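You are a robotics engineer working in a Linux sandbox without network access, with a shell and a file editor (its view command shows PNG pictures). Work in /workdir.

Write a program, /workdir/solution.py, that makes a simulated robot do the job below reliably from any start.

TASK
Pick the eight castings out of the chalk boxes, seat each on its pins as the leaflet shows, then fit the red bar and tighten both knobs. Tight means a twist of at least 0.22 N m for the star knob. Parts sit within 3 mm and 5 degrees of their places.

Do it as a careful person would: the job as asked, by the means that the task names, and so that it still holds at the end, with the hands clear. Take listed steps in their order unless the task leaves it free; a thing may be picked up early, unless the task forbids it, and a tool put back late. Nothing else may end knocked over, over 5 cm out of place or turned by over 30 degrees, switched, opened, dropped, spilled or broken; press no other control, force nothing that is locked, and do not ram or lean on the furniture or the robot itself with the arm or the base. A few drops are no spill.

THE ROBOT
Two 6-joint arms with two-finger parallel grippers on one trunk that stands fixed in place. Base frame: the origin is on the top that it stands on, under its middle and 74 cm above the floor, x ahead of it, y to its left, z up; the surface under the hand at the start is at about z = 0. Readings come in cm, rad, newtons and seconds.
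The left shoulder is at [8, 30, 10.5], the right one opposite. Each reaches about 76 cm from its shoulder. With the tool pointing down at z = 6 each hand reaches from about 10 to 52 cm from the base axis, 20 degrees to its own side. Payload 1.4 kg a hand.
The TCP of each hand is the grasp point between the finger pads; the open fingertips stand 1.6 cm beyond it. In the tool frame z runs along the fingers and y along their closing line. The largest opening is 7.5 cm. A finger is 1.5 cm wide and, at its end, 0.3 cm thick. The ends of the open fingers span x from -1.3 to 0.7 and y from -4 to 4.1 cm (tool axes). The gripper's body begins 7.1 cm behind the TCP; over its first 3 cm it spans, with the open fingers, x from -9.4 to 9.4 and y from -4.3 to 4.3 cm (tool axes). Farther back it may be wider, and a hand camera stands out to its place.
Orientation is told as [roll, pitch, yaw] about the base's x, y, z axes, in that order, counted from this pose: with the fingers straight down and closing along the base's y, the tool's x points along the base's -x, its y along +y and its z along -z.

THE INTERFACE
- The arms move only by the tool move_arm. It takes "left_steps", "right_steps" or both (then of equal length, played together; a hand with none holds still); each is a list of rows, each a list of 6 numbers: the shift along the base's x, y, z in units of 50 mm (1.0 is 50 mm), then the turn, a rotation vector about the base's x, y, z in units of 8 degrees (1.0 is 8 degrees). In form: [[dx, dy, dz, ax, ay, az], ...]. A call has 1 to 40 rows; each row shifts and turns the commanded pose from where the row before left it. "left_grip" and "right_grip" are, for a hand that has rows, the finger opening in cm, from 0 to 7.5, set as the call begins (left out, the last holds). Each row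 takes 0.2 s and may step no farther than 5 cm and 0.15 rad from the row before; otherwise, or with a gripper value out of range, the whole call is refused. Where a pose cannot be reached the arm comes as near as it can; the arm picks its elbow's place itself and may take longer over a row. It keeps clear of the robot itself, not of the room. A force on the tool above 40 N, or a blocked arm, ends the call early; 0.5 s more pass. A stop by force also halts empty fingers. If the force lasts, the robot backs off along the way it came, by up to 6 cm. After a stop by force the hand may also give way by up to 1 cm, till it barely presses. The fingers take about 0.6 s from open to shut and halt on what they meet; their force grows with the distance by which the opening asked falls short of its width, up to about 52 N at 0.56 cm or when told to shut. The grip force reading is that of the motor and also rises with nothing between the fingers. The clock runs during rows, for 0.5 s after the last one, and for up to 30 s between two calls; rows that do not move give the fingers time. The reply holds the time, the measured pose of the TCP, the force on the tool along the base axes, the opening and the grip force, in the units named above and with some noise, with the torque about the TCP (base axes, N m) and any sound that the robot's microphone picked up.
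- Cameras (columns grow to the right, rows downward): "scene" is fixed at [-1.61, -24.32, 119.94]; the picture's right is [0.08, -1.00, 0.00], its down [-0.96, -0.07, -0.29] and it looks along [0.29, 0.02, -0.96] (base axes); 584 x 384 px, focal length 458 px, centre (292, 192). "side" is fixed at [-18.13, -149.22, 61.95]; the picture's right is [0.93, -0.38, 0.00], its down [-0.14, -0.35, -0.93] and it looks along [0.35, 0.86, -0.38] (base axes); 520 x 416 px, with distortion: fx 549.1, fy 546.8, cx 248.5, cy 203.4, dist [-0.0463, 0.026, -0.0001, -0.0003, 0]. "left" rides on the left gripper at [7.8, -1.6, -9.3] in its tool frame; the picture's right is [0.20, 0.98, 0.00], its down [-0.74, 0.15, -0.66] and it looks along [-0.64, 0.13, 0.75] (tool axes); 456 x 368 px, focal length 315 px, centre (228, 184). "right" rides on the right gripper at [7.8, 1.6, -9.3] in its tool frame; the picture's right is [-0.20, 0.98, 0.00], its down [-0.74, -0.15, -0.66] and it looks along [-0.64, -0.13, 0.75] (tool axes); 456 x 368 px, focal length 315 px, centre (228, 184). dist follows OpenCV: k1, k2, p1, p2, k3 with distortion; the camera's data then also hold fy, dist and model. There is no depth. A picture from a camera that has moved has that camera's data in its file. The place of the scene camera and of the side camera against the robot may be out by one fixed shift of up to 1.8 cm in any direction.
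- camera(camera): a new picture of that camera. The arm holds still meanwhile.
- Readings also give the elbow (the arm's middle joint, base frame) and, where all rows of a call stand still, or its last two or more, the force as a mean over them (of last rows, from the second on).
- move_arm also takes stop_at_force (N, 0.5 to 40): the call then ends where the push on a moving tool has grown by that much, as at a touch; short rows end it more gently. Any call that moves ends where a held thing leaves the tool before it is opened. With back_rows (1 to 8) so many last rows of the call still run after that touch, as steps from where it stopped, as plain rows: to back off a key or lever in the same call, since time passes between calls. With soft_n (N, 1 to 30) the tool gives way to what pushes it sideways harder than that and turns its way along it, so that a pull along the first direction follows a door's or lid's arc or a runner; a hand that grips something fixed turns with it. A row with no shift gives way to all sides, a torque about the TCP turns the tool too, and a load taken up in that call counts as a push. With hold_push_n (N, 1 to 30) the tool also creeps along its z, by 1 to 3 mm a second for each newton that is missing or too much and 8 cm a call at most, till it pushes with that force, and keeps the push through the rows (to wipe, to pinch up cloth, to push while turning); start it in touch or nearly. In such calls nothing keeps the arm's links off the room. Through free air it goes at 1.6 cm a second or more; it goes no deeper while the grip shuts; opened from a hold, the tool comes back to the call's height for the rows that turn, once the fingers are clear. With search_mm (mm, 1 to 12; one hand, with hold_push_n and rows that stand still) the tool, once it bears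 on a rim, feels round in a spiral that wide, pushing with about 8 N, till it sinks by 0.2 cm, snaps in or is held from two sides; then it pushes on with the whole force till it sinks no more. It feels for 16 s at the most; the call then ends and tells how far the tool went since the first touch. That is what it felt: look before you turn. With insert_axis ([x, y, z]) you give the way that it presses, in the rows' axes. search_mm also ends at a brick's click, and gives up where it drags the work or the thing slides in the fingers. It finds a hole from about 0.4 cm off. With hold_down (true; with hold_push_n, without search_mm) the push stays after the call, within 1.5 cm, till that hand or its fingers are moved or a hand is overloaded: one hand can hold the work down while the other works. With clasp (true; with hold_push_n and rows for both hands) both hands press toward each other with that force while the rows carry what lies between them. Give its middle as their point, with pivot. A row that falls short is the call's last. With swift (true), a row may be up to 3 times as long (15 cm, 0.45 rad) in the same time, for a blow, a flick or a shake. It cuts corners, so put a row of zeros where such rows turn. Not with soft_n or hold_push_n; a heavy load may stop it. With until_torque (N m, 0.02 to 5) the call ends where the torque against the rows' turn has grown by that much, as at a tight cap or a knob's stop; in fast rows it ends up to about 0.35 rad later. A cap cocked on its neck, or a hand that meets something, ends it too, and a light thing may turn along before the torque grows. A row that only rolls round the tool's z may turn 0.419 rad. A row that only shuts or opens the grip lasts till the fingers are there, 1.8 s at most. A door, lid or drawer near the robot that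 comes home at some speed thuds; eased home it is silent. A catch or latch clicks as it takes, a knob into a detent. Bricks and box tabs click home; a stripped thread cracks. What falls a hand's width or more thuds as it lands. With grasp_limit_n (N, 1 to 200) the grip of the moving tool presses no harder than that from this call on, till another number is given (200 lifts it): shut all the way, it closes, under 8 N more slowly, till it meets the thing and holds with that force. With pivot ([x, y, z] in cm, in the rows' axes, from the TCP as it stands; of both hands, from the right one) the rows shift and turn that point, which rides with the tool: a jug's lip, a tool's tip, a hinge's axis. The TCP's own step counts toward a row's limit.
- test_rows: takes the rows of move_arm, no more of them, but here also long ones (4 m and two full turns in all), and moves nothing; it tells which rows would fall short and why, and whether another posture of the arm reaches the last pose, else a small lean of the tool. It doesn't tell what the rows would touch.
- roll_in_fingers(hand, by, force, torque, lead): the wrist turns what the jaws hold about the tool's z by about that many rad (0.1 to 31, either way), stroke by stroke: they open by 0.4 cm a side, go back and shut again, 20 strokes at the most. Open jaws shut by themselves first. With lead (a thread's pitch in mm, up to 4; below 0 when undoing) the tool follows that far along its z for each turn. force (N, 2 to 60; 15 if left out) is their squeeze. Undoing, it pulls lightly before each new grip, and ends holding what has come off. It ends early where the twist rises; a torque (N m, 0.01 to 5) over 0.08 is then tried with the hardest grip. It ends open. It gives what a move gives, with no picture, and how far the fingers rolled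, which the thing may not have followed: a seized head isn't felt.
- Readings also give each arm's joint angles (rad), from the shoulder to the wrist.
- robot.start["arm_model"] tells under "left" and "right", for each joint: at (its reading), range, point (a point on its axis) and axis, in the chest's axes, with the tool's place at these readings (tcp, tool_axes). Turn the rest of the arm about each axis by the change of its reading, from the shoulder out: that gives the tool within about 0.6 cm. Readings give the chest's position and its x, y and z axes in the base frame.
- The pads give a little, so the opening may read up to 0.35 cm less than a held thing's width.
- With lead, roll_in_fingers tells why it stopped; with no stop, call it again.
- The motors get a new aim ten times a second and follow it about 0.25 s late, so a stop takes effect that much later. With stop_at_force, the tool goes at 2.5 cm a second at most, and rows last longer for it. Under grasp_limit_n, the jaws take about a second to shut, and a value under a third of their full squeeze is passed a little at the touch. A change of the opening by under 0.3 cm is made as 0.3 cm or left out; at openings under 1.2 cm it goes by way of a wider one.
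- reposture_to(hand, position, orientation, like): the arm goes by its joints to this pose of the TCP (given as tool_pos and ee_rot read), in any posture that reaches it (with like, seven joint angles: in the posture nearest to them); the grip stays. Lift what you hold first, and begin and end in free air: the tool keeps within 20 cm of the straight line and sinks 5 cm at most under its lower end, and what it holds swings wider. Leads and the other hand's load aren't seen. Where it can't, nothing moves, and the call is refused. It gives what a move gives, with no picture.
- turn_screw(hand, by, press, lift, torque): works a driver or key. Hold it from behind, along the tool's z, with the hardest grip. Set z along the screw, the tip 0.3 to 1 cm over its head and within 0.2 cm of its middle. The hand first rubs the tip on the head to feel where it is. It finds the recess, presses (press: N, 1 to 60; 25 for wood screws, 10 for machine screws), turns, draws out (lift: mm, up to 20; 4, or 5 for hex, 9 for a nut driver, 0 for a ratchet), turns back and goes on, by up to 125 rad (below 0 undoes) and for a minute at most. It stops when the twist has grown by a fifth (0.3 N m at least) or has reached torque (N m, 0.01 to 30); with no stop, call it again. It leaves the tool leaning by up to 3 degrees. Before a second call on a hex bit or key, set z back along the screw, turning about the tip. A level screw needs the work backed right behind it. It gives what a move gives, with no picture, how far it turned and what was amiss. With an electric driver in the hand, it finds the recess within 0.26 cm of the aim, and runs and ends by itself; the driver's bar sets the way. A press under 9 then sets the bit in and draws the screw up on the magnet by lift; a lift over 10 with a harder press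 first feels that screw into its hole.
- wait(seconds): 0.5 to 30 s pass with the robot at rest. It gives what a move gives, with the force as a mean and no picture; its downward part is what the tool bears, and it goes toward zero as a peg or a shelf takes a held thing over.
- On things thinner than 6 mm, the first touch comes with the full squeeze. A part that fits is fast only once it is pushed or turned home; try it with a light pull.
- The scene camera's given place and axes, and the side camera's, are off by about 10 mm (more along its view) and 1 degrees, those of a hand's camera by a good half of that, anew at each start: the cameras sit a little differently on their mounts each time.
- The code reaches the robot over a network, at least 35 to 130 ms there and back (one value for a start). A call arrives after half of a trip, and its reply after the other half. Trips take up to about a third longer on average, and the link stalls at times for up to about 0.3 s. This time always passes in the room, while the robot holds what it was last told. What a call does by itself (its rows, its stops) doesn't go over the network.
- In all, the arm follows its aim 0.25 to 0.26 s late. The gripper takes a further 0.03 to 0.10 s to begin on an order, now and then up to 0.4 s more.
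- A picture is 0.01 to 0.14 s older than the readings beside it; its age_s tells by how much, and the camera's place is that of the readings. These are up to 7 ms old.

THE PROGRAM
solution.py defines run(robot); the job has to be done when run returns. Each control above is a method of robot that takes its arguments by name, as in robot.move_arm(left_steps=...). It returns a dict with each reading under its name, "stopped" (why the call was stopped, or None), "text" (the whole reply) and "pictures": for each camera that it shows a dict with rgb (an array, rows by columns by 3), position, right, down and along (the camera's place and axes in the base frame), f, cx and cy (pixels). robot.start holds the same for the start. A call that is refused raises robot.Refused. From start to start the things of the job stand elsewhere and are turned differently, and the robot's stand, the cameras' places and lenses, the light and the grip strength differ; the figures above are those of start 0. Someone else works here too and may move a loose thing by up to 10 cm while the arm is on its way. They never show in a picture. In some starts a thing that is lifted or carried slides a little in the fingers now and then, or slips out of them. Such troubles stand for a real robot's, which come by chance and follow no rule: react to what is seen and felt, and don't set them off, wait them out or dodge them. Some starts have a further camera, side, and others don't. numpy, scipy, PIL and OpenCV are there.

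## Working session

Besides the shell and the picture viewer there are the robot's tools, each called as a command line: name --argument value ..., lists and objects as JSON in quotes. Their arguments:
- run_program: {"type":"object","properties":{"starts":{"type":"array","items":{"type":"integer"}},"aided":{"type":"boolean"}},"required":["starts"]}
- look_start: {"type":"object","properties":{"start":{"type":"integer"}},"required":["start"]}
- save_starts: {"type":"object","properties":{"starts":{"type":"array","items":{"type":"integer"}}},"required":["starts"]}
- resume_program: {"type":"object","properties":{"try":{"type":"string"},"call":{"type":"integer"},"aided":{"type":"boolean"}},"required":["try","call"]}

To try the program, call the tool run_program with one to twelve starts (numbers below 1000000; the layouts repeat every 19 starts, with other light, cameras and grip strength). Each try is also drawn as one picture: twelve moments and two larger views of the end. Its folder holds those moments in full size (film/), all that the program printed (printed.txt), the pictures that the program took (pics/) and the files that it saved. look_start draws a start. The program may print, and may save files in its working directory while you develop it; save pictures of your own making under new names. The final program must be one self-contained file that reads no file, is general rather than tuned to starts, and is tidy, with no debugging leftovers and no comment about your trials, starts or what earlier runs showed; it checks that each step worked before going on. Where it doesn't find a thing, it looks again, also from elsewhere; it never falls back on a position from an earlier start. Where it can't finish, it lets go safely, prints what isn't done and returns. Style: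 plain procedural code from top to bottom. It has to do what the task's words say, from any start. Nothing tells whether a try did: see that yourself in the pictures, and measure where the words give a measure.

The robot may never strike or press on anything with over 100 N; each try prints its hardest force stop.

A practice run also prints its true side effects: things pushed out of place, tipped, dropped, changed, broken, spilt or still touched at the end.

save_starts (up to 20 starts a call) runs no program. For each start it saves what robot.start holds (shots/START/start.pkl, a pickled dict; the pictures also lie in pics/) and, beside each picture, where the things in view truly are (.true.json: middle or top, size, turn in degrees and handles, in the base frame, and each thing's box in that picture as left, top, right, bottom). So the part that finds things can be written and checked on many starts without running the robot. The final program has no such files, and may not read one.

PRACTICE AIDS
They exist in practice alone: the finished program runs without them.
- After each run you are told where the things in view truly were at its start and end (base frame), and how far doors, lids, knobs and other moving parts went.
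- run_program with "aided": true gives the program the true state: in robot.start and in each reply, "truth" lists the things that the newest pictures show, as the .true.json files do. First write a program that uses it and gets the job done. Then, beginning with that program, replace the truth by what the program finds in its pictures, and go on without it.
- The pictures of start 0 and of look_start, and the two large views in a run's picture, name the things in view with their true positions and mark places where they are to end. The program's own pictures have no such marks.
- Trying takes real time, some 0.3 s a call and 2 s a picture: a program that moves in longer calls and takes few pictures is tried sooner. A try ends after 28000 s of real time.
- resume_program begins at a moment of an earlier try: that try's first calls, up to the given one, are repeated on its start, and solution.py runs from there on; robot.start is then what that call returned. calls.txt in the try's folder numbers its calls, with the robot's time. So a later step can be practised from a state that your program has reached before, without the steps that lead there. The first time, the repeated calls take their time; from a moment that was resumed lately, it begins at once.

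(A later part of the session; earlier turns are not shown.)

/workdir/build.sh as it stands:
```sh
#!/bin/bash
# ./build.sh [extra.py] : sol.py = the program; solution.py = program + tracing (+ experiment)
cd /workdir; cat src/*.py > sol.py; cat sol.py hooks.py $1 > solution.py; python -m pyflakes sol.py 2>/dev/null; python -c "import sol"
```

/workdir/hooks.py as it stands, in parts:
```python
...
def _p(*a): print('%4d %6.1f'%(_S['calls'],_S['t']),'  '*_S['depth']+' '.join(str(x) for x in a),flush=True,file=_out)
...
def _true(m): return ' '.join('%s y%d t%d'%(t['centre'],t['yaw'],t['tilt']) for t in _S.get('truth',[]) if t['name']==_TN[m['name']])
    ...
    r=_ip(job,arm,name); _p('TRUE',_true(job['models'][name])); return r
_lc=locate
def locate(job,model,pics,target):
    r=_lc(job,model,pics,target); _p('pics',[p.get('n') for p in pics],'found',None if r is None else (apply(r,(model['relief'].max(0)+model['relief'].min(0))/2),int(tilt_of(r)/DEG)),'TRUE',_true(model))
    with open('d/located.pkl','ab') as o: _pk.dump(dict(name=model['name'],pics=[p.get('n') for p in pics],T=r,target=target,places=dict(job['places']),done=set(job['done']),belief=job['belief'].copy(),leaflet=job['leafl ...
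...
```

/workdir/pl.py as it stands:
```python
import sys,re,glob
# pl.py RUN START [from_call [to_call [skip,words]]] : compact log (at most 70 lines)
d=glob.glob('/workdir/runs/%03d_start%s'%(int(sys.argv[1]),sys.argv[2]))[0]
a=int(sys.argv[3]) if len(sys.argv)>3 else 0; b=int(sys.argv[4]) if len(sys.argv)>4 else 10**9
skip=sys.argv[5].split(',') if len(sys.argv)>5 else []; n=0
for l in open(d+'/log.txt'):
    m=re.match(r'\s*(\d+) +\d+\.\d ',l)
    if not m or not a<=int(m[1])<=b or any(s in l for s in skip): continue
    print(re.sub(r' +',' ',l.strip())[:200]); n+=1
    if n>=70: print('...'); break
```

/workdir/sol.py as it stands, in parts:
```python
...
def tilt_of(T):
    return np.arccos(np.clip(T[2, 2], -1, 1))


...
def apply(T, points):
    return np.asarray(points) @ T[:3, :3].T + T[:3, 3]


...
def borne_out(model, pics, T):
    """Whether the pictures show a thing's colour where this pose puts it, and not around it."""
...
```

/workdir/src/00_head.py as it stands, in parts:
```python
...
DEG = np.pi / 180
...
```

View /workdir/v/a.png

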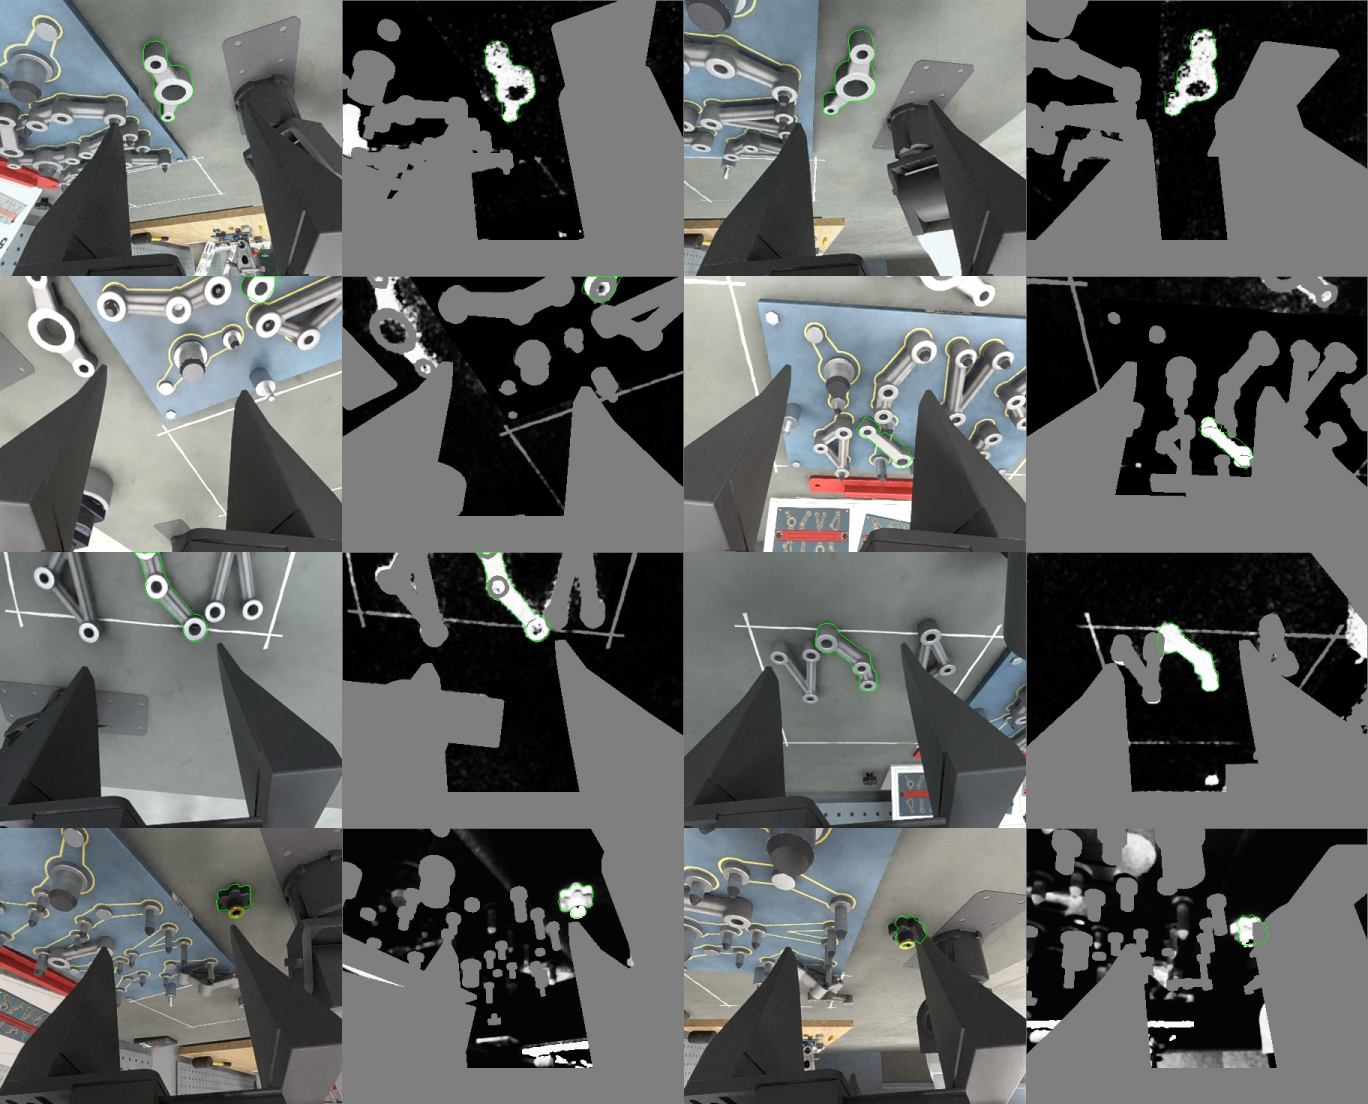

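```bash
cd /workdir && python pl.py 13 46 88 101 jig,drive,fingers | cut -c1-170; python pl.py 13 101 188 201 jig,drive,fingers | cut -c1-170
```

```text
88 183.7 let_go left 3.54
90 187.0 find drop link
90 187.0 plan drop link <18.85 14.99 0.37 yaw 45.0 tilt 0.4> {side=right grip=4 spot=None turn=0.00} lean 8 cost 0.0
93 198.7 look #28 <16.18 12.99 9.56 yaw 45.2 tilt 10.5>
93 198.7 recognise drop link [18.85 14.99 1.87] 12
93 198.7 match drop link 0.99 seen 1.00 d [ 0.05 -0.43 -0.82] [-0.28 -0.01 0.44]
93 198.7 match drop link 0.94 seen 1.00 d [0.14 0.24 0.28] [ 0.32 -0.04 0.32]
93 198.7 match near steering arm 0.69 seen 0.48 d [-0.02 0.24 -0.23] [0.05 0.02 0.26]
93 198.7 match far caliper bracket 0.98 seen 0.33 d [ 0.1 -0.3 -0.31] [-0.11 -0.08 0.29]
93 198.7 match near caliper bracket 0.83 seen 0.39 d [ 0.02 -0.31 -0.44] [-0.1 -0.06 0.3 ]
93 198.7 match far caliper bracket 0.83 seen 0.39 d [ 0.03 0.28 -0.14] [ 0.1 -0.01 0.28]
93 198.7 match wishbone 0.98 seen 0.33 d [-0.09 0.29 -0.37] [0.09 0.04 0.28]
93 198.7 match near steering arm 0.62 seen 0.67 d [0.11 0.09 4.75] [0.11 0.03 0.25]
93 198.7 => True
93 198.7 => True
93 198.7 plan drop link <18.66 14.98 0.18 yaw 45.1 tilt 0.0> {side=right grip=4 spot=None turn=0.00} lean 8 cost 0.0
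93 198.7 pick right drop link 4
95 201.5 look #29 <18.40 14.32 6.13 yaw 45.3 tilt 8.0>
95 201.5 match drop link 0.19 seen 1.00 d [-0. 0.04 5.55] [0.72 0.76 0.07]
96 203.2 => False
96 203.2 note_setback drop link {side=right grip=4 spot=None turn=0.00}
96 203.2 find drop link
96 203.2 plan drop link <18.66 14.98 0.18 yaw 45.1 tilt 0.0> {side=right grip=6 spot=None turn=0.00} lean 24 cost 0.8
98 205.5 look #30 <16.32 12.45 9.21 yaw 44.8 tilt 9.4>
98 205.5 recognise drop link [18.66 14.98 1.68] 12
98 205.5 match drop link 0.98 seen 0.50 d [ 0.15 -0.31 -0.43] [-0.07 -0.09 0.36]
98 205.5 match drop link 0.55 seen 0.50 d [-0.11 -0.19 -5.62] [-0.22 0.34 -0.12]
98 205.5 match near hub carrier 0.75 seen 0.40 d [-0.3 0.11 -1.43] [-0.08 0.28 0.24]
98 205.5 match far caliper bracket 0.79 seen 0.43 d [-0.22 0.26 3.27] [0.08 0.48 0.22]
98 205.5 match near steering arm 0.79 seen 0.43 d [-0.28 0.1 -2.87] [-0.02 0.22 0.32]
98 205.5 match near caliper bracket 0.93 seen 0.33 d [-0.28 -0.04 -1.97] [-0.25 0.14 0.27]
98 205.5 match near caliper bracket 0.65 seen 0.67 d [0.5 0.6 3.93] [ 0.34 -0.56 0.4 ]
98 205.5 match wishbone 0.91 seen 0.33 d [-0.26 0.06 -1.98] [-0.22 0.12 0.26]
98 205.5 match far caliper bracket 0.93 seen 0.33 d [ 0.28 0.02 -1.66] [ 0.21 -0.18 0.27]
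98 205.5 => False
100 208.8 look #31 <15.94 5.51 17.21 yaw 74.2 tilt 9.8>
100 208.8 recognise drop link [18.66 14.98 1.68] 17
100 208.8 match drop link 0.99 seen 0.72 d [ 0.08 -0.51 0.23] [-0.18 -0.19 0.33]
100 208.8 match near steering arm 0.99 seen 1.00 d [0.41 1.17 1.81] [ 0.17 -0.36 0.29]
100 208.8 match drop link 0.65 seen 0.93 d [ 0.02 -0.41 0.16] [-0.14 0.03 0.23]
100 208.8 match near steering arm 0.60 seen 1.00 d [-0.22 -0.52 0.63] [-0.21 0.12 0.14]
100 208.8 match drop link 0.51 seen 1.00 d [-0.08 0.27 -6.68] [-0.3 0.25 0.09]
100 208.8 match drop link 0.68 seen 1.00 d [-0.15 0.74 2.09] [-0.03 0.12 -0.08]
100 208.8 match wishbone 0.67 seen 1.00 d [-0.03 0.1 2.47] [ 0.07 -0.05 0.06]
100 208.8 match far caliper bracket 0.62 seen 1.00 d [-0.27 -0.45 1.44] [0.02 0.11 0.1 ]
100 208.8 match near caliper bracket 0.60 seen 1.00 d [ 0.26 -0.01 -0.22] [-0.12 -0.11 0.14]
100 208.8 => False
100 208.8 recover drop link <18.66 14.98 0.18 yaw 45.1 tilt 0.0> 0.00
188 384.2 look #56 <30.46 -20.76 7.36 yaw 0.9 tilt 7.7>
188 384.2 match far caliper bracket 0.95 seen 0.89 d [-0. -0.01 0.02] [-0. -0. 0.]
188 384.2 hold True [ 0. -0.01 -0.02] [ 0. -0. -0.] TRUE [32.6, -20.8, 6.3] y-90 t0
188 384.2 => <31.47 -20.02 5.46 yaw 0.5 tilt 0.1>
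188 384.2 lower right <31.47 -20.02 5.46 yaw 0.5 tilt 0.1> 3.60
191 390.3 => True
191 390.3 => True
191 390.3 let_go right 5.51
193 393.6 check_off right far caliper bracket
195 394.6 look #57 <29.99 -20.70 8.09 yaw 1.4 tilt 7.8>
195 394.6 match far caliper bracket 0.90 seen 1.00 d [0.09 0.1 0.45] [-0.02 -0. 0. ]
195 394.6 TRUE [32.7, -20.8, 2.8] y-90 t0
195 394.6 => True
195 394.6 CHECKPOINT install near caliper bracket
195 394.6 find near caliper bracket
195 394.6 plan near caliper bracket <32.20 21.10 0.00 yaw 120.0 tilt 0.0> {side=left grip=14 spot=None turn=0.00} lean 8 cost 0.0
198 403.2 look #58 <31.12 22.82 9.53 yaw -60.0 tilt 0.4>
198 403.2 recognise near caliper bracket [32.2 21.1 1.5] 12
198 403.2 match near caliper bracket 1.00 seen 0.63 d [ 0.01 -0.14 0.68] [-0. -0. 0.01]
198 403.2 match near caliper bracket 0.67 seen 0.62 d [ 0.15 -0.15 -2.84] [-0.28 -0.01 0.41]
198 403.2 match near steering arm 0.51 seen 0.82 d [-0.26 -0.44 -0.16] [-0.03 -0.01 0.06]
198 403.2 match wishbone 0.59 seen 0.71 d [-0.1 -0.15 0.3 ] [ 0.08 0.05 -0.02]
198 403.2 match near steering arm 0.72 seen 0.61 d [ 0.03 -0.08 -1.22] [-0.06 -0.06 -0.06]
198 403.2 match near steering arm 0.58 seen 0.76 d [-0.04 0.07 -1.24] [ 0.01 -0.02 -0.07]
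198 403.2 match near caliper bracket 0.59 seen 0.67 d [-0. -0.16 2.68] [-0.09 0.28 -0.12]
198 403.2 => False
200 406.2 look #59 <25.93 28.46 17.16 yaw -48.9 tilt 10.3>
200 406.2 recognise near caliper bracket [32.2 21.1 1.5] 17
200 406.2 match near caliper bracket 1.00 seen 0.67 d [-0.03 -0.15 0.2 ] [-0.06 -0.04 -0.1 ]
200 406.2 match wishbone 0.60 seen 0.71 d [ 0.05 0.3 -0.39] [ 0.13 0.03 -0.19]
200 406.2 match near hub carrier 0.78 seen 0.54 d [ 0. -0.09 1.85] [-0.11 0.19 -0.04]
200 406.2 match near steering arm 0.53 seen 0.82 d [-0.08 -0.1 -3.04] [-0.15 0.02 -0.1 ]
200 406.2 => False
200 406.2 recover near caliper bracket <32.20 21.10 0.00 yaw 120.0 tilt 0.0> 0.00
```

```bash
cd /workdir && python - <<'E'
s=open('hooks.py').read()
s=s.replace("""_lc=locate
def locate(job,model,pics,target):
    r=_lc(job,model,pics,target); _p('pics',[p.get('n') for p in pics],'found',None if r is None else (apply(r,(model['relief'].max(0)+model['relief'].min(0))/2),int(tilt_of(r)/DEG)),'TRUE',_true(model))""","""_lc=locate
def locate(job,model,pics,target):
    r=_lc(job,model,pics,target); _p('pics',pics[0].get('n'),'found',borne_out(model,pics,r),apply(r,(model['relief'].max(0)+model['relief'].min(0))/2),int(tilt_of(r)/DEG),'TRUE',_true(model))""")
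open('hooks.py','w').write(s)
E
./build.sh x4.py; cat > sm.sh <<'E'
#!/bin/bash
# sm.sh RUN START... : drop/recover summary
r=$1; shift
for s in "$@"; do echo "== $s"; grep -aE "DROPPED|recover|pics [0-9]|set_upright|STOPPED|Traceback|note_setback" runs/0${r}_start$s/log.txt | grep -v "torque grew" | sed -e 's/  */ /g' -e 's/; the commanded.*//' -e 's/skew=<[^>]*yaw \([-0-9.]*\) tilt \([0-9.]*\)>/sk\1,\2/' | cut -c1-${W:-170} | head -${N:-40}; done
E
chmod +x sm.sh
```

```text
(no output)
```

run_program --starts '[100,102,104,105,106,107,108,109,110,111]' --aided true

```text
start 100: the program ran to its end; ended at 1119 s after 509 calls; force stops 0; side effects: none; picture: runs/014_start100/film.png
truly, at the start (base frame, cm): left-hand steering arm middle [23.6, -12.0, 1.0], turned -86.0 degrees; right-hand hub carrier middle [32.5, 43.0, 1.0], turned -84.0 degrees; drop link middle [21.6, 66.5, 1.0], turned 27.0 degrees; right-hand caliper bracket middle [24.6, -3.5, 1.0], turned -85.0 degrees; left-hand caliper bracket middle [38.8, 51.1, 1.0], turned 94.0 degrees; wishbone middle [59.5, -7.3, 1.0], turned 107.0 degrees; right-hand steering arm middle [21.3, 53.5, 1.0], turned 28.0 degrees; left-hand hub carrier middle [22.3, -31.5, 1.0], turned 134.0 degrees; keeper bar middle [42.4, 12.4, 1.2], turned -90.0 degrees; star knob middle [12.5, 40.2, 1.4], turned -178.0 degrees; star knob middle [38.0, -19.4, 1.4], turned -25.0 degrees; tape measure middle [63.5, -36.0, 3.3], turned -60.0 degrees
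truly, at the end (base frame, cm): left-hand steering arm middle [32.7, 30.8, 2.8], turned -89.0 degrees; right-hand hub carrier middle [32.6, 23.7, 2.8], turned -89.0 degrees; drop link middle [32.7, 16.4, 2.8], turned -90.0 degrees; right-hand caliper bracket middle [32.7, 9.2, 2.8], turned -90.0 degrees; left-hand caliper bracket middle [21.3, 30.8, 2.8], turned 90.0 degrees; wishbone middle [21.6, 23.6, 2.8], turned 90.0 degrees; right-hand steering arm middle [21.4, 16.4, 2.8], turned 90.0 degrees; left-hand hub carrier middle [21.4, 9.2, 2.8], turned 90.0 degrees; keeper bar middle [27.0, 19.9, 5.0], turned -90.0 degrees; star knob middle [27.0, 35.8, 6.7], turned 62.0 degrees; star knob middle [27.0, 4.2, 6.0], turned 29.0 degrees
Not done: left knob

start 102: the program ran to its end; ended at 1959 s after 850 calls; force stops 0; side effects: none; picture: runs/014_start102/film.png
truly, at the start (base frame, cm): left-hand steering arm middle [41.1, -43.8, 1.0], turned 86.0 degrees; right-hand hub carrier middle [14.1, 14.7, 1.0], turned 118.0 degrees; drop link middle [29.8, 32.1, 1.0], turned -53.0 degrees; right-hand caliper bracket middle [23.6, -15.0, 1.0], turned 78.0 degrees; left-hand caliper bracket middle [45.0, 30.5, 1.0], turned 106.0 degrees; wishbone middle [21.7, -35.4, 1.0], turned 70.0 degrees; right-hand steering arm middle [20.7, 48.6, 1.0], turned -165.0 degrees; left-hand hub carrier middle [53.2, -26.6, 1.0], turned 3.0 degrees; keeper bar middle [47.7, 1.4, 1.2], turned -89.0 degrees; star knob middle [48.5, 38.9, 1.4], turned 92.0 degrees; star knob middle [41.2, -21.0, 1.4], turned 118.0 degrees; pin jig leaflet middle [66.4, 11.3, 13.3], turned -92.0 degrees; tape measure middle [68.5, -51.0, 3.3], turned -60.0 degrees; calculator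 middle [66.5, 61.0, 1.0], turned -102.0 degrees
truly, at the end (base frame, cm): left-hand steering arm middle [37.7, 15.8, 2.8], turned -90.0 degrees; right-hand hub carrier middle [37.6, 8.6, 2.8], turned -90.0 degrees; drop link middle [37.7, 1.4, 2.8], turned -90.0 degrees; right-hand caliper bracket middle [37.7, -5.8, 2.8], turned -89.0 degrees; left-hand caliper bracket middle [26.3, 15.8, 2.8], turned 90.0 degrees; wishbone middle [26.7, 8.6, 2.8], turned 90.0 degrees; right-hand steering arm middle [26.4, 1.4, 2.8], turned 90.0 degrees; left-hand hub carrier middle [26.4, -5.8, 2.8], turned 90.0 degrees; keeper bar middle [31.9, 4.9, 5.0], turned -90.0 degrees; star knob middle [32.0, 20.8, 6.0], turned 132.0 degrees; star knob middle [32.0, -10.8, 6.0], turned 121.0 degrees
Done: castings seated, bar fitted, both knobs tight.

start 104: the program ran to its end; ended at 2035 s after 843 calls; force stops 0; side effects: none; picture: runs/014_start104/film.png
truly, at the start (base frame, cm): left-hand steering arm middle [33.6, -20.0, 1.0], turned -173.0 degrees; right-hand hub carrier middle [9.9, 51.3, 1.0], turned -91.0 degrees; drop link middle [47.4, 64.7, 1.0], turned -96.0 degrees; right-hand caliper bracket middle [15.0, -1.9, 1.0], turned 137.0 degrees; left-hand caliper bracket middle [37.3, 55.5, 1.0], turned -62.0 degrees; wishbone middle [44.9, -4.0, 1.0], turned 43.0 degrees; right-hand steering arm middle [14.7, 64.8, 1.0], turned 63.0 degrees; left-hand hub carrier middle [18.9, -26.9, 1.0], turned -127.0 degrees; keeper bar middle [50.4, 27.2, 1.2], turned -90.0 degrees; star knob middle [60.9, 50.9, 1.4], turned -176.0 degrees; star knob middle [29.1, -9.4, 1.4], turned -42.0 degrees; tape measure middle [68.5, -31.0, 3.3], turned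 -60.0 degrees
truly, at the end (base frame, cm): left-hand steering arm middle [37.7, 35.8, 2.8], turned -90.0 degrees; right-hand hub carrier middle [37.6, 28.7, 2.8], turned -90.0 degrees; drop link middle [37.7, 21.4, 2.8], turned -91.0 degrees; right-hand caliper bracket middle [37.7, 14.2, 2.8], turned -90.0 degrees; left-hand caliper bracket middle [26.3, 35.7, 2.8], turned 90.0 degrees; wishbone middle [26.7, 28.6, 2.8], turned 90.0 degrees; right-hand steering arm middle [26.4, 21.5, 2.8], turned 90.0 degrees; left-hand hub carrier middle [17.5, 18.6, 1.8], turned 113.0 degrees; keeper bar middle [50.4, 27.2, 1.2], turned -90.0 degrees; star knob middle [60.9, 50.9, 1.4], turned -176.0 degrees; star knob middle [29.2, -9.4, 1.5], turned -25.0 degrees
Not done: near hub carrier, red bar, left knob, right knob

start 105: the program ran to its end; ended at 1827 s after 829 calls; force stops 0; side effects: none; picture: runs/014_start105/film.png
truly, at the start (base frame, cm): left-hand steering arm middle [46.4, -68.1, 1.0], turned 18.0 degrees; right-hand hub carrier middle [28.6, 11.3, 1.0], turned -111.0 degrees; drop link middle [16.4, 2.1, 1.0], turned 173.0 degrees; right-hand caliper bracket middle [11.0, -47.9, 1.0], turned 141.0 degrees; left-hand caliper bracket middle [27.2, -2.0, 1.0], turned 145.0 degrees; wishbone middle [30.0, -55.9, 1.0], turned -117.0 degrees; right-hand steering arm middle [38.6, 25.4, 1.0], turned -177.0 degrees; left-hand hub carrier middle [16.7, -67.1, 1.0], turned 99.0 degrees; keeper bar middle [49.8, -35.8, 1.2], turned -91.0 degrees; star knob middle [50.0, -3.4, 1.4], turned -148.0 degrees; star knob middle [24.9, -46.4, 1.4], turned -97.0 degrees; calculator middle [66.5, 31.0, 1.0], turned -102.0 degrees
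truly, at the end (base frame, cm): left-hand steering arm middle [37.6, -14.2, 2.8], turned -90.0 degrees; right-hand hub carrier middle [37.6, -21.4, 2.8], turned -90.0 degrees; drop link middle [37.7, -28.6, 2.8], turned -90.0 degrees; right-hand caliper bracket middle [37.7, -35.8, 2.8], turned -90.0 degrees; left-hand caliper bracket middle [26.3, -14.2, 2.8], turned 90.0 degrees; wishbone middle [26.7, -21.4, 2.8], turned 90.0 degrees; right-hand steering arm middle [26.3, -28.6, 2.8], turned 89.0 degrees; left-hand hub carrier middle [26.4, -35.8, 2.8], turned 90.0 degrees; keeper bar middle [32.0, -25.0, 5.0], turned 90.0 degrees; star knob middle [32.0, -9.2, 6.0], turned -49.0 degrees; star knob middle [32.0, -40.8, 6.0], turned -43.0 degrees
Done: castings seated, bar fitted, both knobs tight.

start 106: the program ran to its end; ended at 1916 s after 855 calls; force stops 0; side effects: none; picture: runs/014_start106/film.png
truly, at the start (base frame, cm): left-hand steering arm middle [42.6, -30.1, 1.0], turned -19.0 degrees; right-hand hub carrier middle [23.5, 45.2, 1.0], turned -14.0 degrees; drop link middle [15.0, 59.6, 1.0], turned 142.0 degrees; right-hand caliper bracket middle [8.6, -13.8, 1.0], turned 58.0 degrees; left-hand caliper bracket middle [48.9, 47.8, 1.0], turned -40.0 degrees; wishbone middle [28.5, -14.2, 1.0], turned -159.0 degrees; right-hand steering arm middle [2.5, 49.2, 1.0], turned 121.0 degrees; left-hand hub carrier middle [24.4, -35.7, 1.0], turned -52.0 degrees; keeper bar middle [45.2, 15.9, 1.2], turned -97.0 degrees; star knob middle [35.3, 51.6, 1.4], turned 114.0 degrees; star knob middle [53.9, -16.4, 1.4], turned -138.0 degrees; pin jig leaflet middle [61.4, 17.1, 13.3], turned -90.0 degrees; tape measure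 middle [63.5, -41.0, 3.3], turned -60.0 degrees
truly, at the end (base frame, cm): left-hand steering arm middle [32.7, 25.8, 2.8], turned -90.0 degrees; right-hand hub carrier middle [32.6, 18.6, 2.8], turned -90.0 degrees; drop link middle [32.7, 11.4, 2.8], turned -90.0 degrees; right-hand caliper bracket middle [32.7, 4.2, 2.8], turned -90.0 degrees; left-hand caliper bracket middle [21.3, 25.8, 2.8], turned 90.0 degrees; wishbone middle [21.7, 18.6, 2.8], turned 90.0 degrees; right-hand steering arm middle [21.3, 11.4, 2.8], turned 90.0 degrees; left-hand hub carrier middle [21.4, 4.2, 2.8], turned 90.0 degrees; keeper bar middle [27.0, 15.1, 5.0], turned -90.0 degrees; star knob middle [27.0, 30.8, 6.0], turned -35.0 degrees; star knob middle [27.0, -0.8, 6.0], turned -104.0 degrees
Done: castings seated, bar fitted, both knobs tight.

start 107: the program ran to its end; ended at 51 s after 14 calls; force stops 0; side effects: none; picture: runs/014_start107/film.png
truly, at the start (base frame, cm): left-hand steering arm middle [49.6, -16.2, 1.0], turned -56.0 degrees; right-hand hub carrier middle [17.0, 43.7, 1.0], turned -55.0 degrees; drop link middle [23.9, 62.8, 1.0], turned -92.0 degrees; right-hand caliper bracket middle [12.6, 9.0, 1.0], turned 172.0 degrees; left-hand caliper bracket middle [40.8, 54.3, 1.0], turned -38.0 degrees; wishbone middle [50.0, -1.5, 1.0], turned 175.0 degrees; right-hand steering arm middle [6.1, 59.7, 1.0], turned -163.0 degrees; left-hand hub carrier middle [16.3, -19.7, 1.0], turned -141.0 degrees; keeper bar middle [49.4, 24.0, 1.2], turned -99.0 degrees; star knob middle [55.4, 55.4, 1.4], turned 172.0 degrees; star knob middle [25.1, -3.6, 1.4], turned 104.0 degrees; tape measure middle [68.5, -31.0, 3.3], turned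 -60.0 degrees
truly, at the end (base frame, cm): left-hand steering arm middle [49.6, -16.2, 1.0], turned -56.0 degrees; right-hand hub carrier middle [17.0, 43.7, 1.0], turned -55.0 degrees; drop link middle [23.9, 62.8, 1.0], turned -92.0 degrees; right-hand caliper bracket middle [12.6, 9.0, 1.0], turned 172.0 degrees; left-hand caliper bracket middle [40.8, 54.3, 1.0], turned -38.0 degrees; wishbone middle [50.0, -1.5, 1.0], turned 175.0 degrees; right-hand steering arm middle [6.1, 59.7, 1.0], turned -163.0 degrees; left-hand hub carrier middle [16.3, -19.7, 1.0], turned -141.0 degrees; keeper bar middle [49.4, 24.0, 1.2], turned -99.0 degrees; star knob middle [55.4, 55.4, 1.4], turned 172.0 degrees; star knob middle [25.1, -3.6, 1.4], turned 104.0 degrees
Not done: far steering arm, far hub carrier, drop link, far caliper bracket, near caliper bracket, wishbone, near steering arm, near hub carrier, red bar, left knob, right knob

start 108: the program ran to its end; ended at 1618 s after 675 calls; force stops 0; side effects: none; picture: runs/014_start108/film.png
truly, at the start (base frame, cm): left-hand steering arm middle [46.0, -26.4, 1.0], turned 28.0 degrees; right-hand hub carrier middle [18.9, 40.3, 1.0], turned 177.0 degrees; drop link middle [31.4, 65.1, 1.0], turned 108.0 degrees; right-hand caliper bracket middle [35.3, -8.7, 1.0], turned 2.0 degrees; left-hand caliper bracket middle [47.8, 40.9, 1.0], turned 49.0 degrees; wishbone middle [15.2, -15.8, 1.0], turned -138.0 degrees; right-hand steering arm middle [10.8, 53.9, 1.0], turned 62.0 degrees; left-hand hub carrier middle [27.2, -33.7, 1.0], turned -24.0 degrees; keeper bar middle [48.3, 14.8, 1.2], turned -91.0 degrees; star knob middle [29.1, 39.9, 1.4], turned -80.0 degrees; star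 knob middle [27.9, -23.5, 1.4], turned 90.0 degrees; pin jig leaflet middle [63.8, 11.5, 13.3], turned -85.0 degrees; tape measure middle [68.5, -41.0, 3.3], turned -60.0 degrees
truly, at the end (base frame, cm): left-hand steering arm middle [37.7, 25.8, 2.8], turned -90.0 degrees; right-hand hub carrier middle [37.6, 18.6, 2.8], turned -89.0 degrees; drop link middle [40.1, 12.7, 2.5], turned 15.0 degrees; right-hand caliper bracket middle [37.7, 4.2, 2.8], turned -90.0 degrees; left-hand caliper bracket middle [26.3, 25.8, 2.8], turned 90.0 degrees; wishbone middle [26.6, 18.6, 2.8], turned 90.0 degrees; right-hand steering arm middle [26.3, 11.4, 2.8], turned 90.0 degrees; left-hand hub carrier middle [26.4, 4.2, 2.8], turned 90.0 degrees; keeper bar middle [48.3, 14.8, 1.2], turned -91.0 degrees; star knob middle [29.1, 39.9, 1.4], turned -80.0 degrees; star knob middle [27.9, -23.5, 1.4], turned 90.0 degrees
Not done: drop link, red bar, left knob, right knob

start 109: the program ran to its end; ended at 2533 s after 1056 calls; force stops 0; side effects: none; picture: runs/014_start109/film.png
truly, at the start (base frame, cm): left-hand steering arm middle [39.2, -69.1, 1.0], turned 42.0 degrees; right-hand hub carrier middle [27.4, -4.8, 1.0], turned -85.0 degrees; drop link middle [41.2, 15.8, 1.0], turned -170.0 degrees; right-hand caliper bracket middle [16.2, -36.1, 1.0], turned 6.0 degrees; left-hand caliper bracket middle [11.4, -6.3, 1.0], turned -24.0 degrees; wishbone middle [44.2, -52.9, 1.0], turned -63.0 degrees; right-hand steering arm middle [19.8, 8.1, 1.0], turned -54.0 degrees; left-hand hub carrier middle [24.1, -60.8, 1.0], turned 83.0 degrees; keeper bar middle [49.4, -25.9, 1.2], turned -98.0 degrees; star knob middle [42.3, -0.5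, 1.4], turned -8.0 degrees; star knob middle [27.5, -47.8, 1.4], turned 127.0 degrees; calculator middle [66.5, 31.0, 1.0], turned -102.0 degrees
truly, at the end (base frame, cm): left-hand steering arm middle [37.7, -14.2, 2.8], turned -90.0 degrees; right-hand hub carrier middle [37.6, -21.4, 2.8], turned -90.0 degrees; drop link middle [37.7, -28.6, 2.8], turned -90.0 degrees; right-hand caliper bracket middle [37.7, -35.8, 2.8], turned -90.0 degrees; left-hand caliper bracket middle [26.3, -14.2, 2.8], turned 90.0 degrees; wishbone middle [26.7, -21.4, 2.8], turned 90.0 degrees; right-hand steering arm middle [26.3, -28.6, 2.8], turned 90.0 degrees; left-hand hub carrier middle [26.5, -35.8, 2.8], turned 90.0 degrees; keeper bar middle [32.0, -25.0, 5.0], turned -90.0 degrees; star knob middle [32.0, -9.2, 6.0], turned 71.0 degrees; star knob middle [32.0, -40.8, 6.0], turned 122.0 degrees
Done: castings seated, bar fitted, both knobs tight.

start 110: the program ran to its end; ended at 1025 s after 476 calls; force stops 0; side effects: none; picture: runs/014_start110/film.png
truly, at the start (base frame, cm): left-hand steering arm middle [41.1, -33.1, 1.0], turned 175.0 degrees; right-hand hub carrier middle [13.6, 14.5, 1.0], turned 129.0 degrees; drop link middle [56.2, 28.3, 1.0], turned -74.0 degrees; right-hand caliper bracket middle [21.4, -31.4, 1.0], turned 100.0 degrees; left-hand caliper bracket middle [40.8, 23.7, 1.0], turned 48.0 degrees; wishbone middle [25.0, -47.3, 1.0], turned 99.0 degrees; right-hand steering arm middle [27.7, 26.1, 1.0], turned -37.0 degrees; left-hand hub carrier middle [53.4, -47.8, 1.0], turned -72.0 degrees; keeper bar middle [50.2, -8.3, 1.2], turned 88.0 degrees; star knob middle [41.3, 14.3, 1.4], turned 39.0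 degrees; star knob middle [62.5, -33.8, 1.4], turned 11.0 degrees; calculator middle [66.5, 51.0, 1.0], turned -102.0 degrees; pin jig leaflet middle [65.6, -8.0, 13.3], turned -88.0 degrees
truly, at the end (base frame, cm): left-hand steering arm middle [37.7, 5.8, 2.8], turned -90.0 degrees; right-hand hub carrier middle [37.6, -1.4, 2.8], turned -91.0 degrees; drop link middle [37.7, -8.6, 2.8], turned -90.0 degrees; right-hand caliper bracket middle [37.7, -15.8, 2.8], turned -90.0 degrees; left-hand caliper bracket middle [26.3, 5.8, 2.8], turned 90.0 degrees; wishbone middle [26.7, -1.4, 2.8], turned 90.0 degrees; right-hand steering arm middle [26.4, -8.6, 2.8], turned 90.0 degrees; left-hand hub carrier middle [26.4, -15.8, 2.8], turned 90.0 degrees; keeper bar middle [32.0, -5.0, 5.0], turned 90.0 degrees; star knob middle [32.0, 10.8, 6.0], turned 43.0 degrees; star knob middle [62.5, -33.8, 1.4], turned 11.0 degrees
Not done: right knob

start 111: the program ran to its end; ended at 1666 s after 742 calls; force stops 0; side effects: none; picture: runs/014_start111/film.png
truly, at the start (base frame, cm): left-hand steering arm middle [37.1, -23.8, 1.0], turned -163.0 degrees; right-hand hub carrier middle [15.4, 48.1, 1.0], turned 25.0 degrees; drop link middle [1.1, 47.8, 1.0], turned 96.0 degrees; right-hand caliper bracket middle [13.2, -0.2, 1.0], turned -92.0 degrees; left-hand caliper bracket middle [31.9, 59.2, 1.0], turned -49.0 degrees; wishbone middle [22.0, -28.9, 1.0], turned 56.0 degrees; right-hand steering arm middle [16.8, 70.6, 1.0], turned 109.0 degrees; left-hand hub carrier middle [22.6, -14.9, 1.0], turned -71.0 degrees; keeper bar middle [45.7, 26.4, 1.2], turned -92.0 degrees; star knob middle [35.3, 40.8, 1.4], turned -147.0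 degrees; star knob middle [42.3, -11.2, 1.4], turned 101.0 degrees; pin jig leaflet middle [61.2, 19.4, 13.3], turned -93.0 degrees; tape measure middle [63.5, -36.0, 3.3], turned -60.0 degrees
truly, at the end (base frame, cm): left-hand steering arm middle [32.7, 30.8, 2.8], turned -90.0 degrees; right-hand hub carrier middle [32.6, 23.6, 2.8], turned -89.0 degrees; drop link middle [32.7, 16.4, 2.8], turned -90.0 degrees; right-hand caliper bracket middle [32.7, 9.2, 2.8], turned -90.0 degrees; left-hand caliper bracket middle [21.3, 30.8, 2.8], turned 90.0 degrees; wishbone middle [21.7, 23.6, 2.8], turned 90.0 degrees; right-hand steering arm middle [21.4, 16.4, 2.8], turned 90.0 degrees; left-hand hub carrier middle [21.4, 9.2, 2.8], turned 90.0 degrees; keeper bar middle [27.0, 20.0, 5.0], turned -90.0 degrees; star knob middle [27.0, 35.8, 6.0], turned 100.0 degrees; star knob middle [27.0, 4.2, 6.7], turned 119.0 degrees
Not done: right knob
```

```bash
cd /workdir; ls; wc -l src/*.py; ls runs | tail -15
```

```text
V.pkl
a1.py
a2.py
a3.py
a4.py
ba.py
ba2.pkl
ba2.py
ba3.py
ba4.py
best.pkl
build.sh
cal.py
dev.py
dv.py
e1.py
e2.py
e3.py
e4.py
e5.py
ed.py
fing.py
fing2.py
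found.pkl
hooks.py
kin.py
lint.py
p1.txt
p2.txt
pics
pl.py
probeL.pkl
rows.pkl
runs
shots
sm.sh
sol.py
solution.py
src
src_011
start0
t7.py
t_all.py
t_app.py
t_bias.py
t_cal.py
t_cases.py
t_ch.py
t_chroma.py
t_col.py
t_ev.py
t_f2.py
t_fall.py
t_fr.py
t_hand.py
t_knob.py
t_ks.py
t_ks2.py
t_load.py
t_loc.py
t_mv.py
t_near.py
t_plan.py
t_probe.py
t_probe2.py
t_r2.py
t_right.py
t_sc2.py
t_scene.py
t_show.py
t_v.py
truth.py
v
views.pkl
vis.py
x1.py
x2.py
x3.py
x4.py
   129 src/00_head.py
    95 src/10_geom.py
   114 src/20_edges.py
   194 src/30_models.py
   199 src/40_find.py
   285 src/50_arm.py
   155 src/60_see.py
   159 src/65_things.py
   118 src/70_plan.py
   131 src/75_fallen.py
   206 src/80_handle.py
   134 src/82_right.py
    71 src/85_knob.py
    98 src/90_run.py
  2088 total
013_start104
013_start105
013_start44
013_start46
013_start48
014_start100
014_start102
014_start104
014_start105
014_start106
014_start107
014_start108
014_start109
014_start110
014_start111
```

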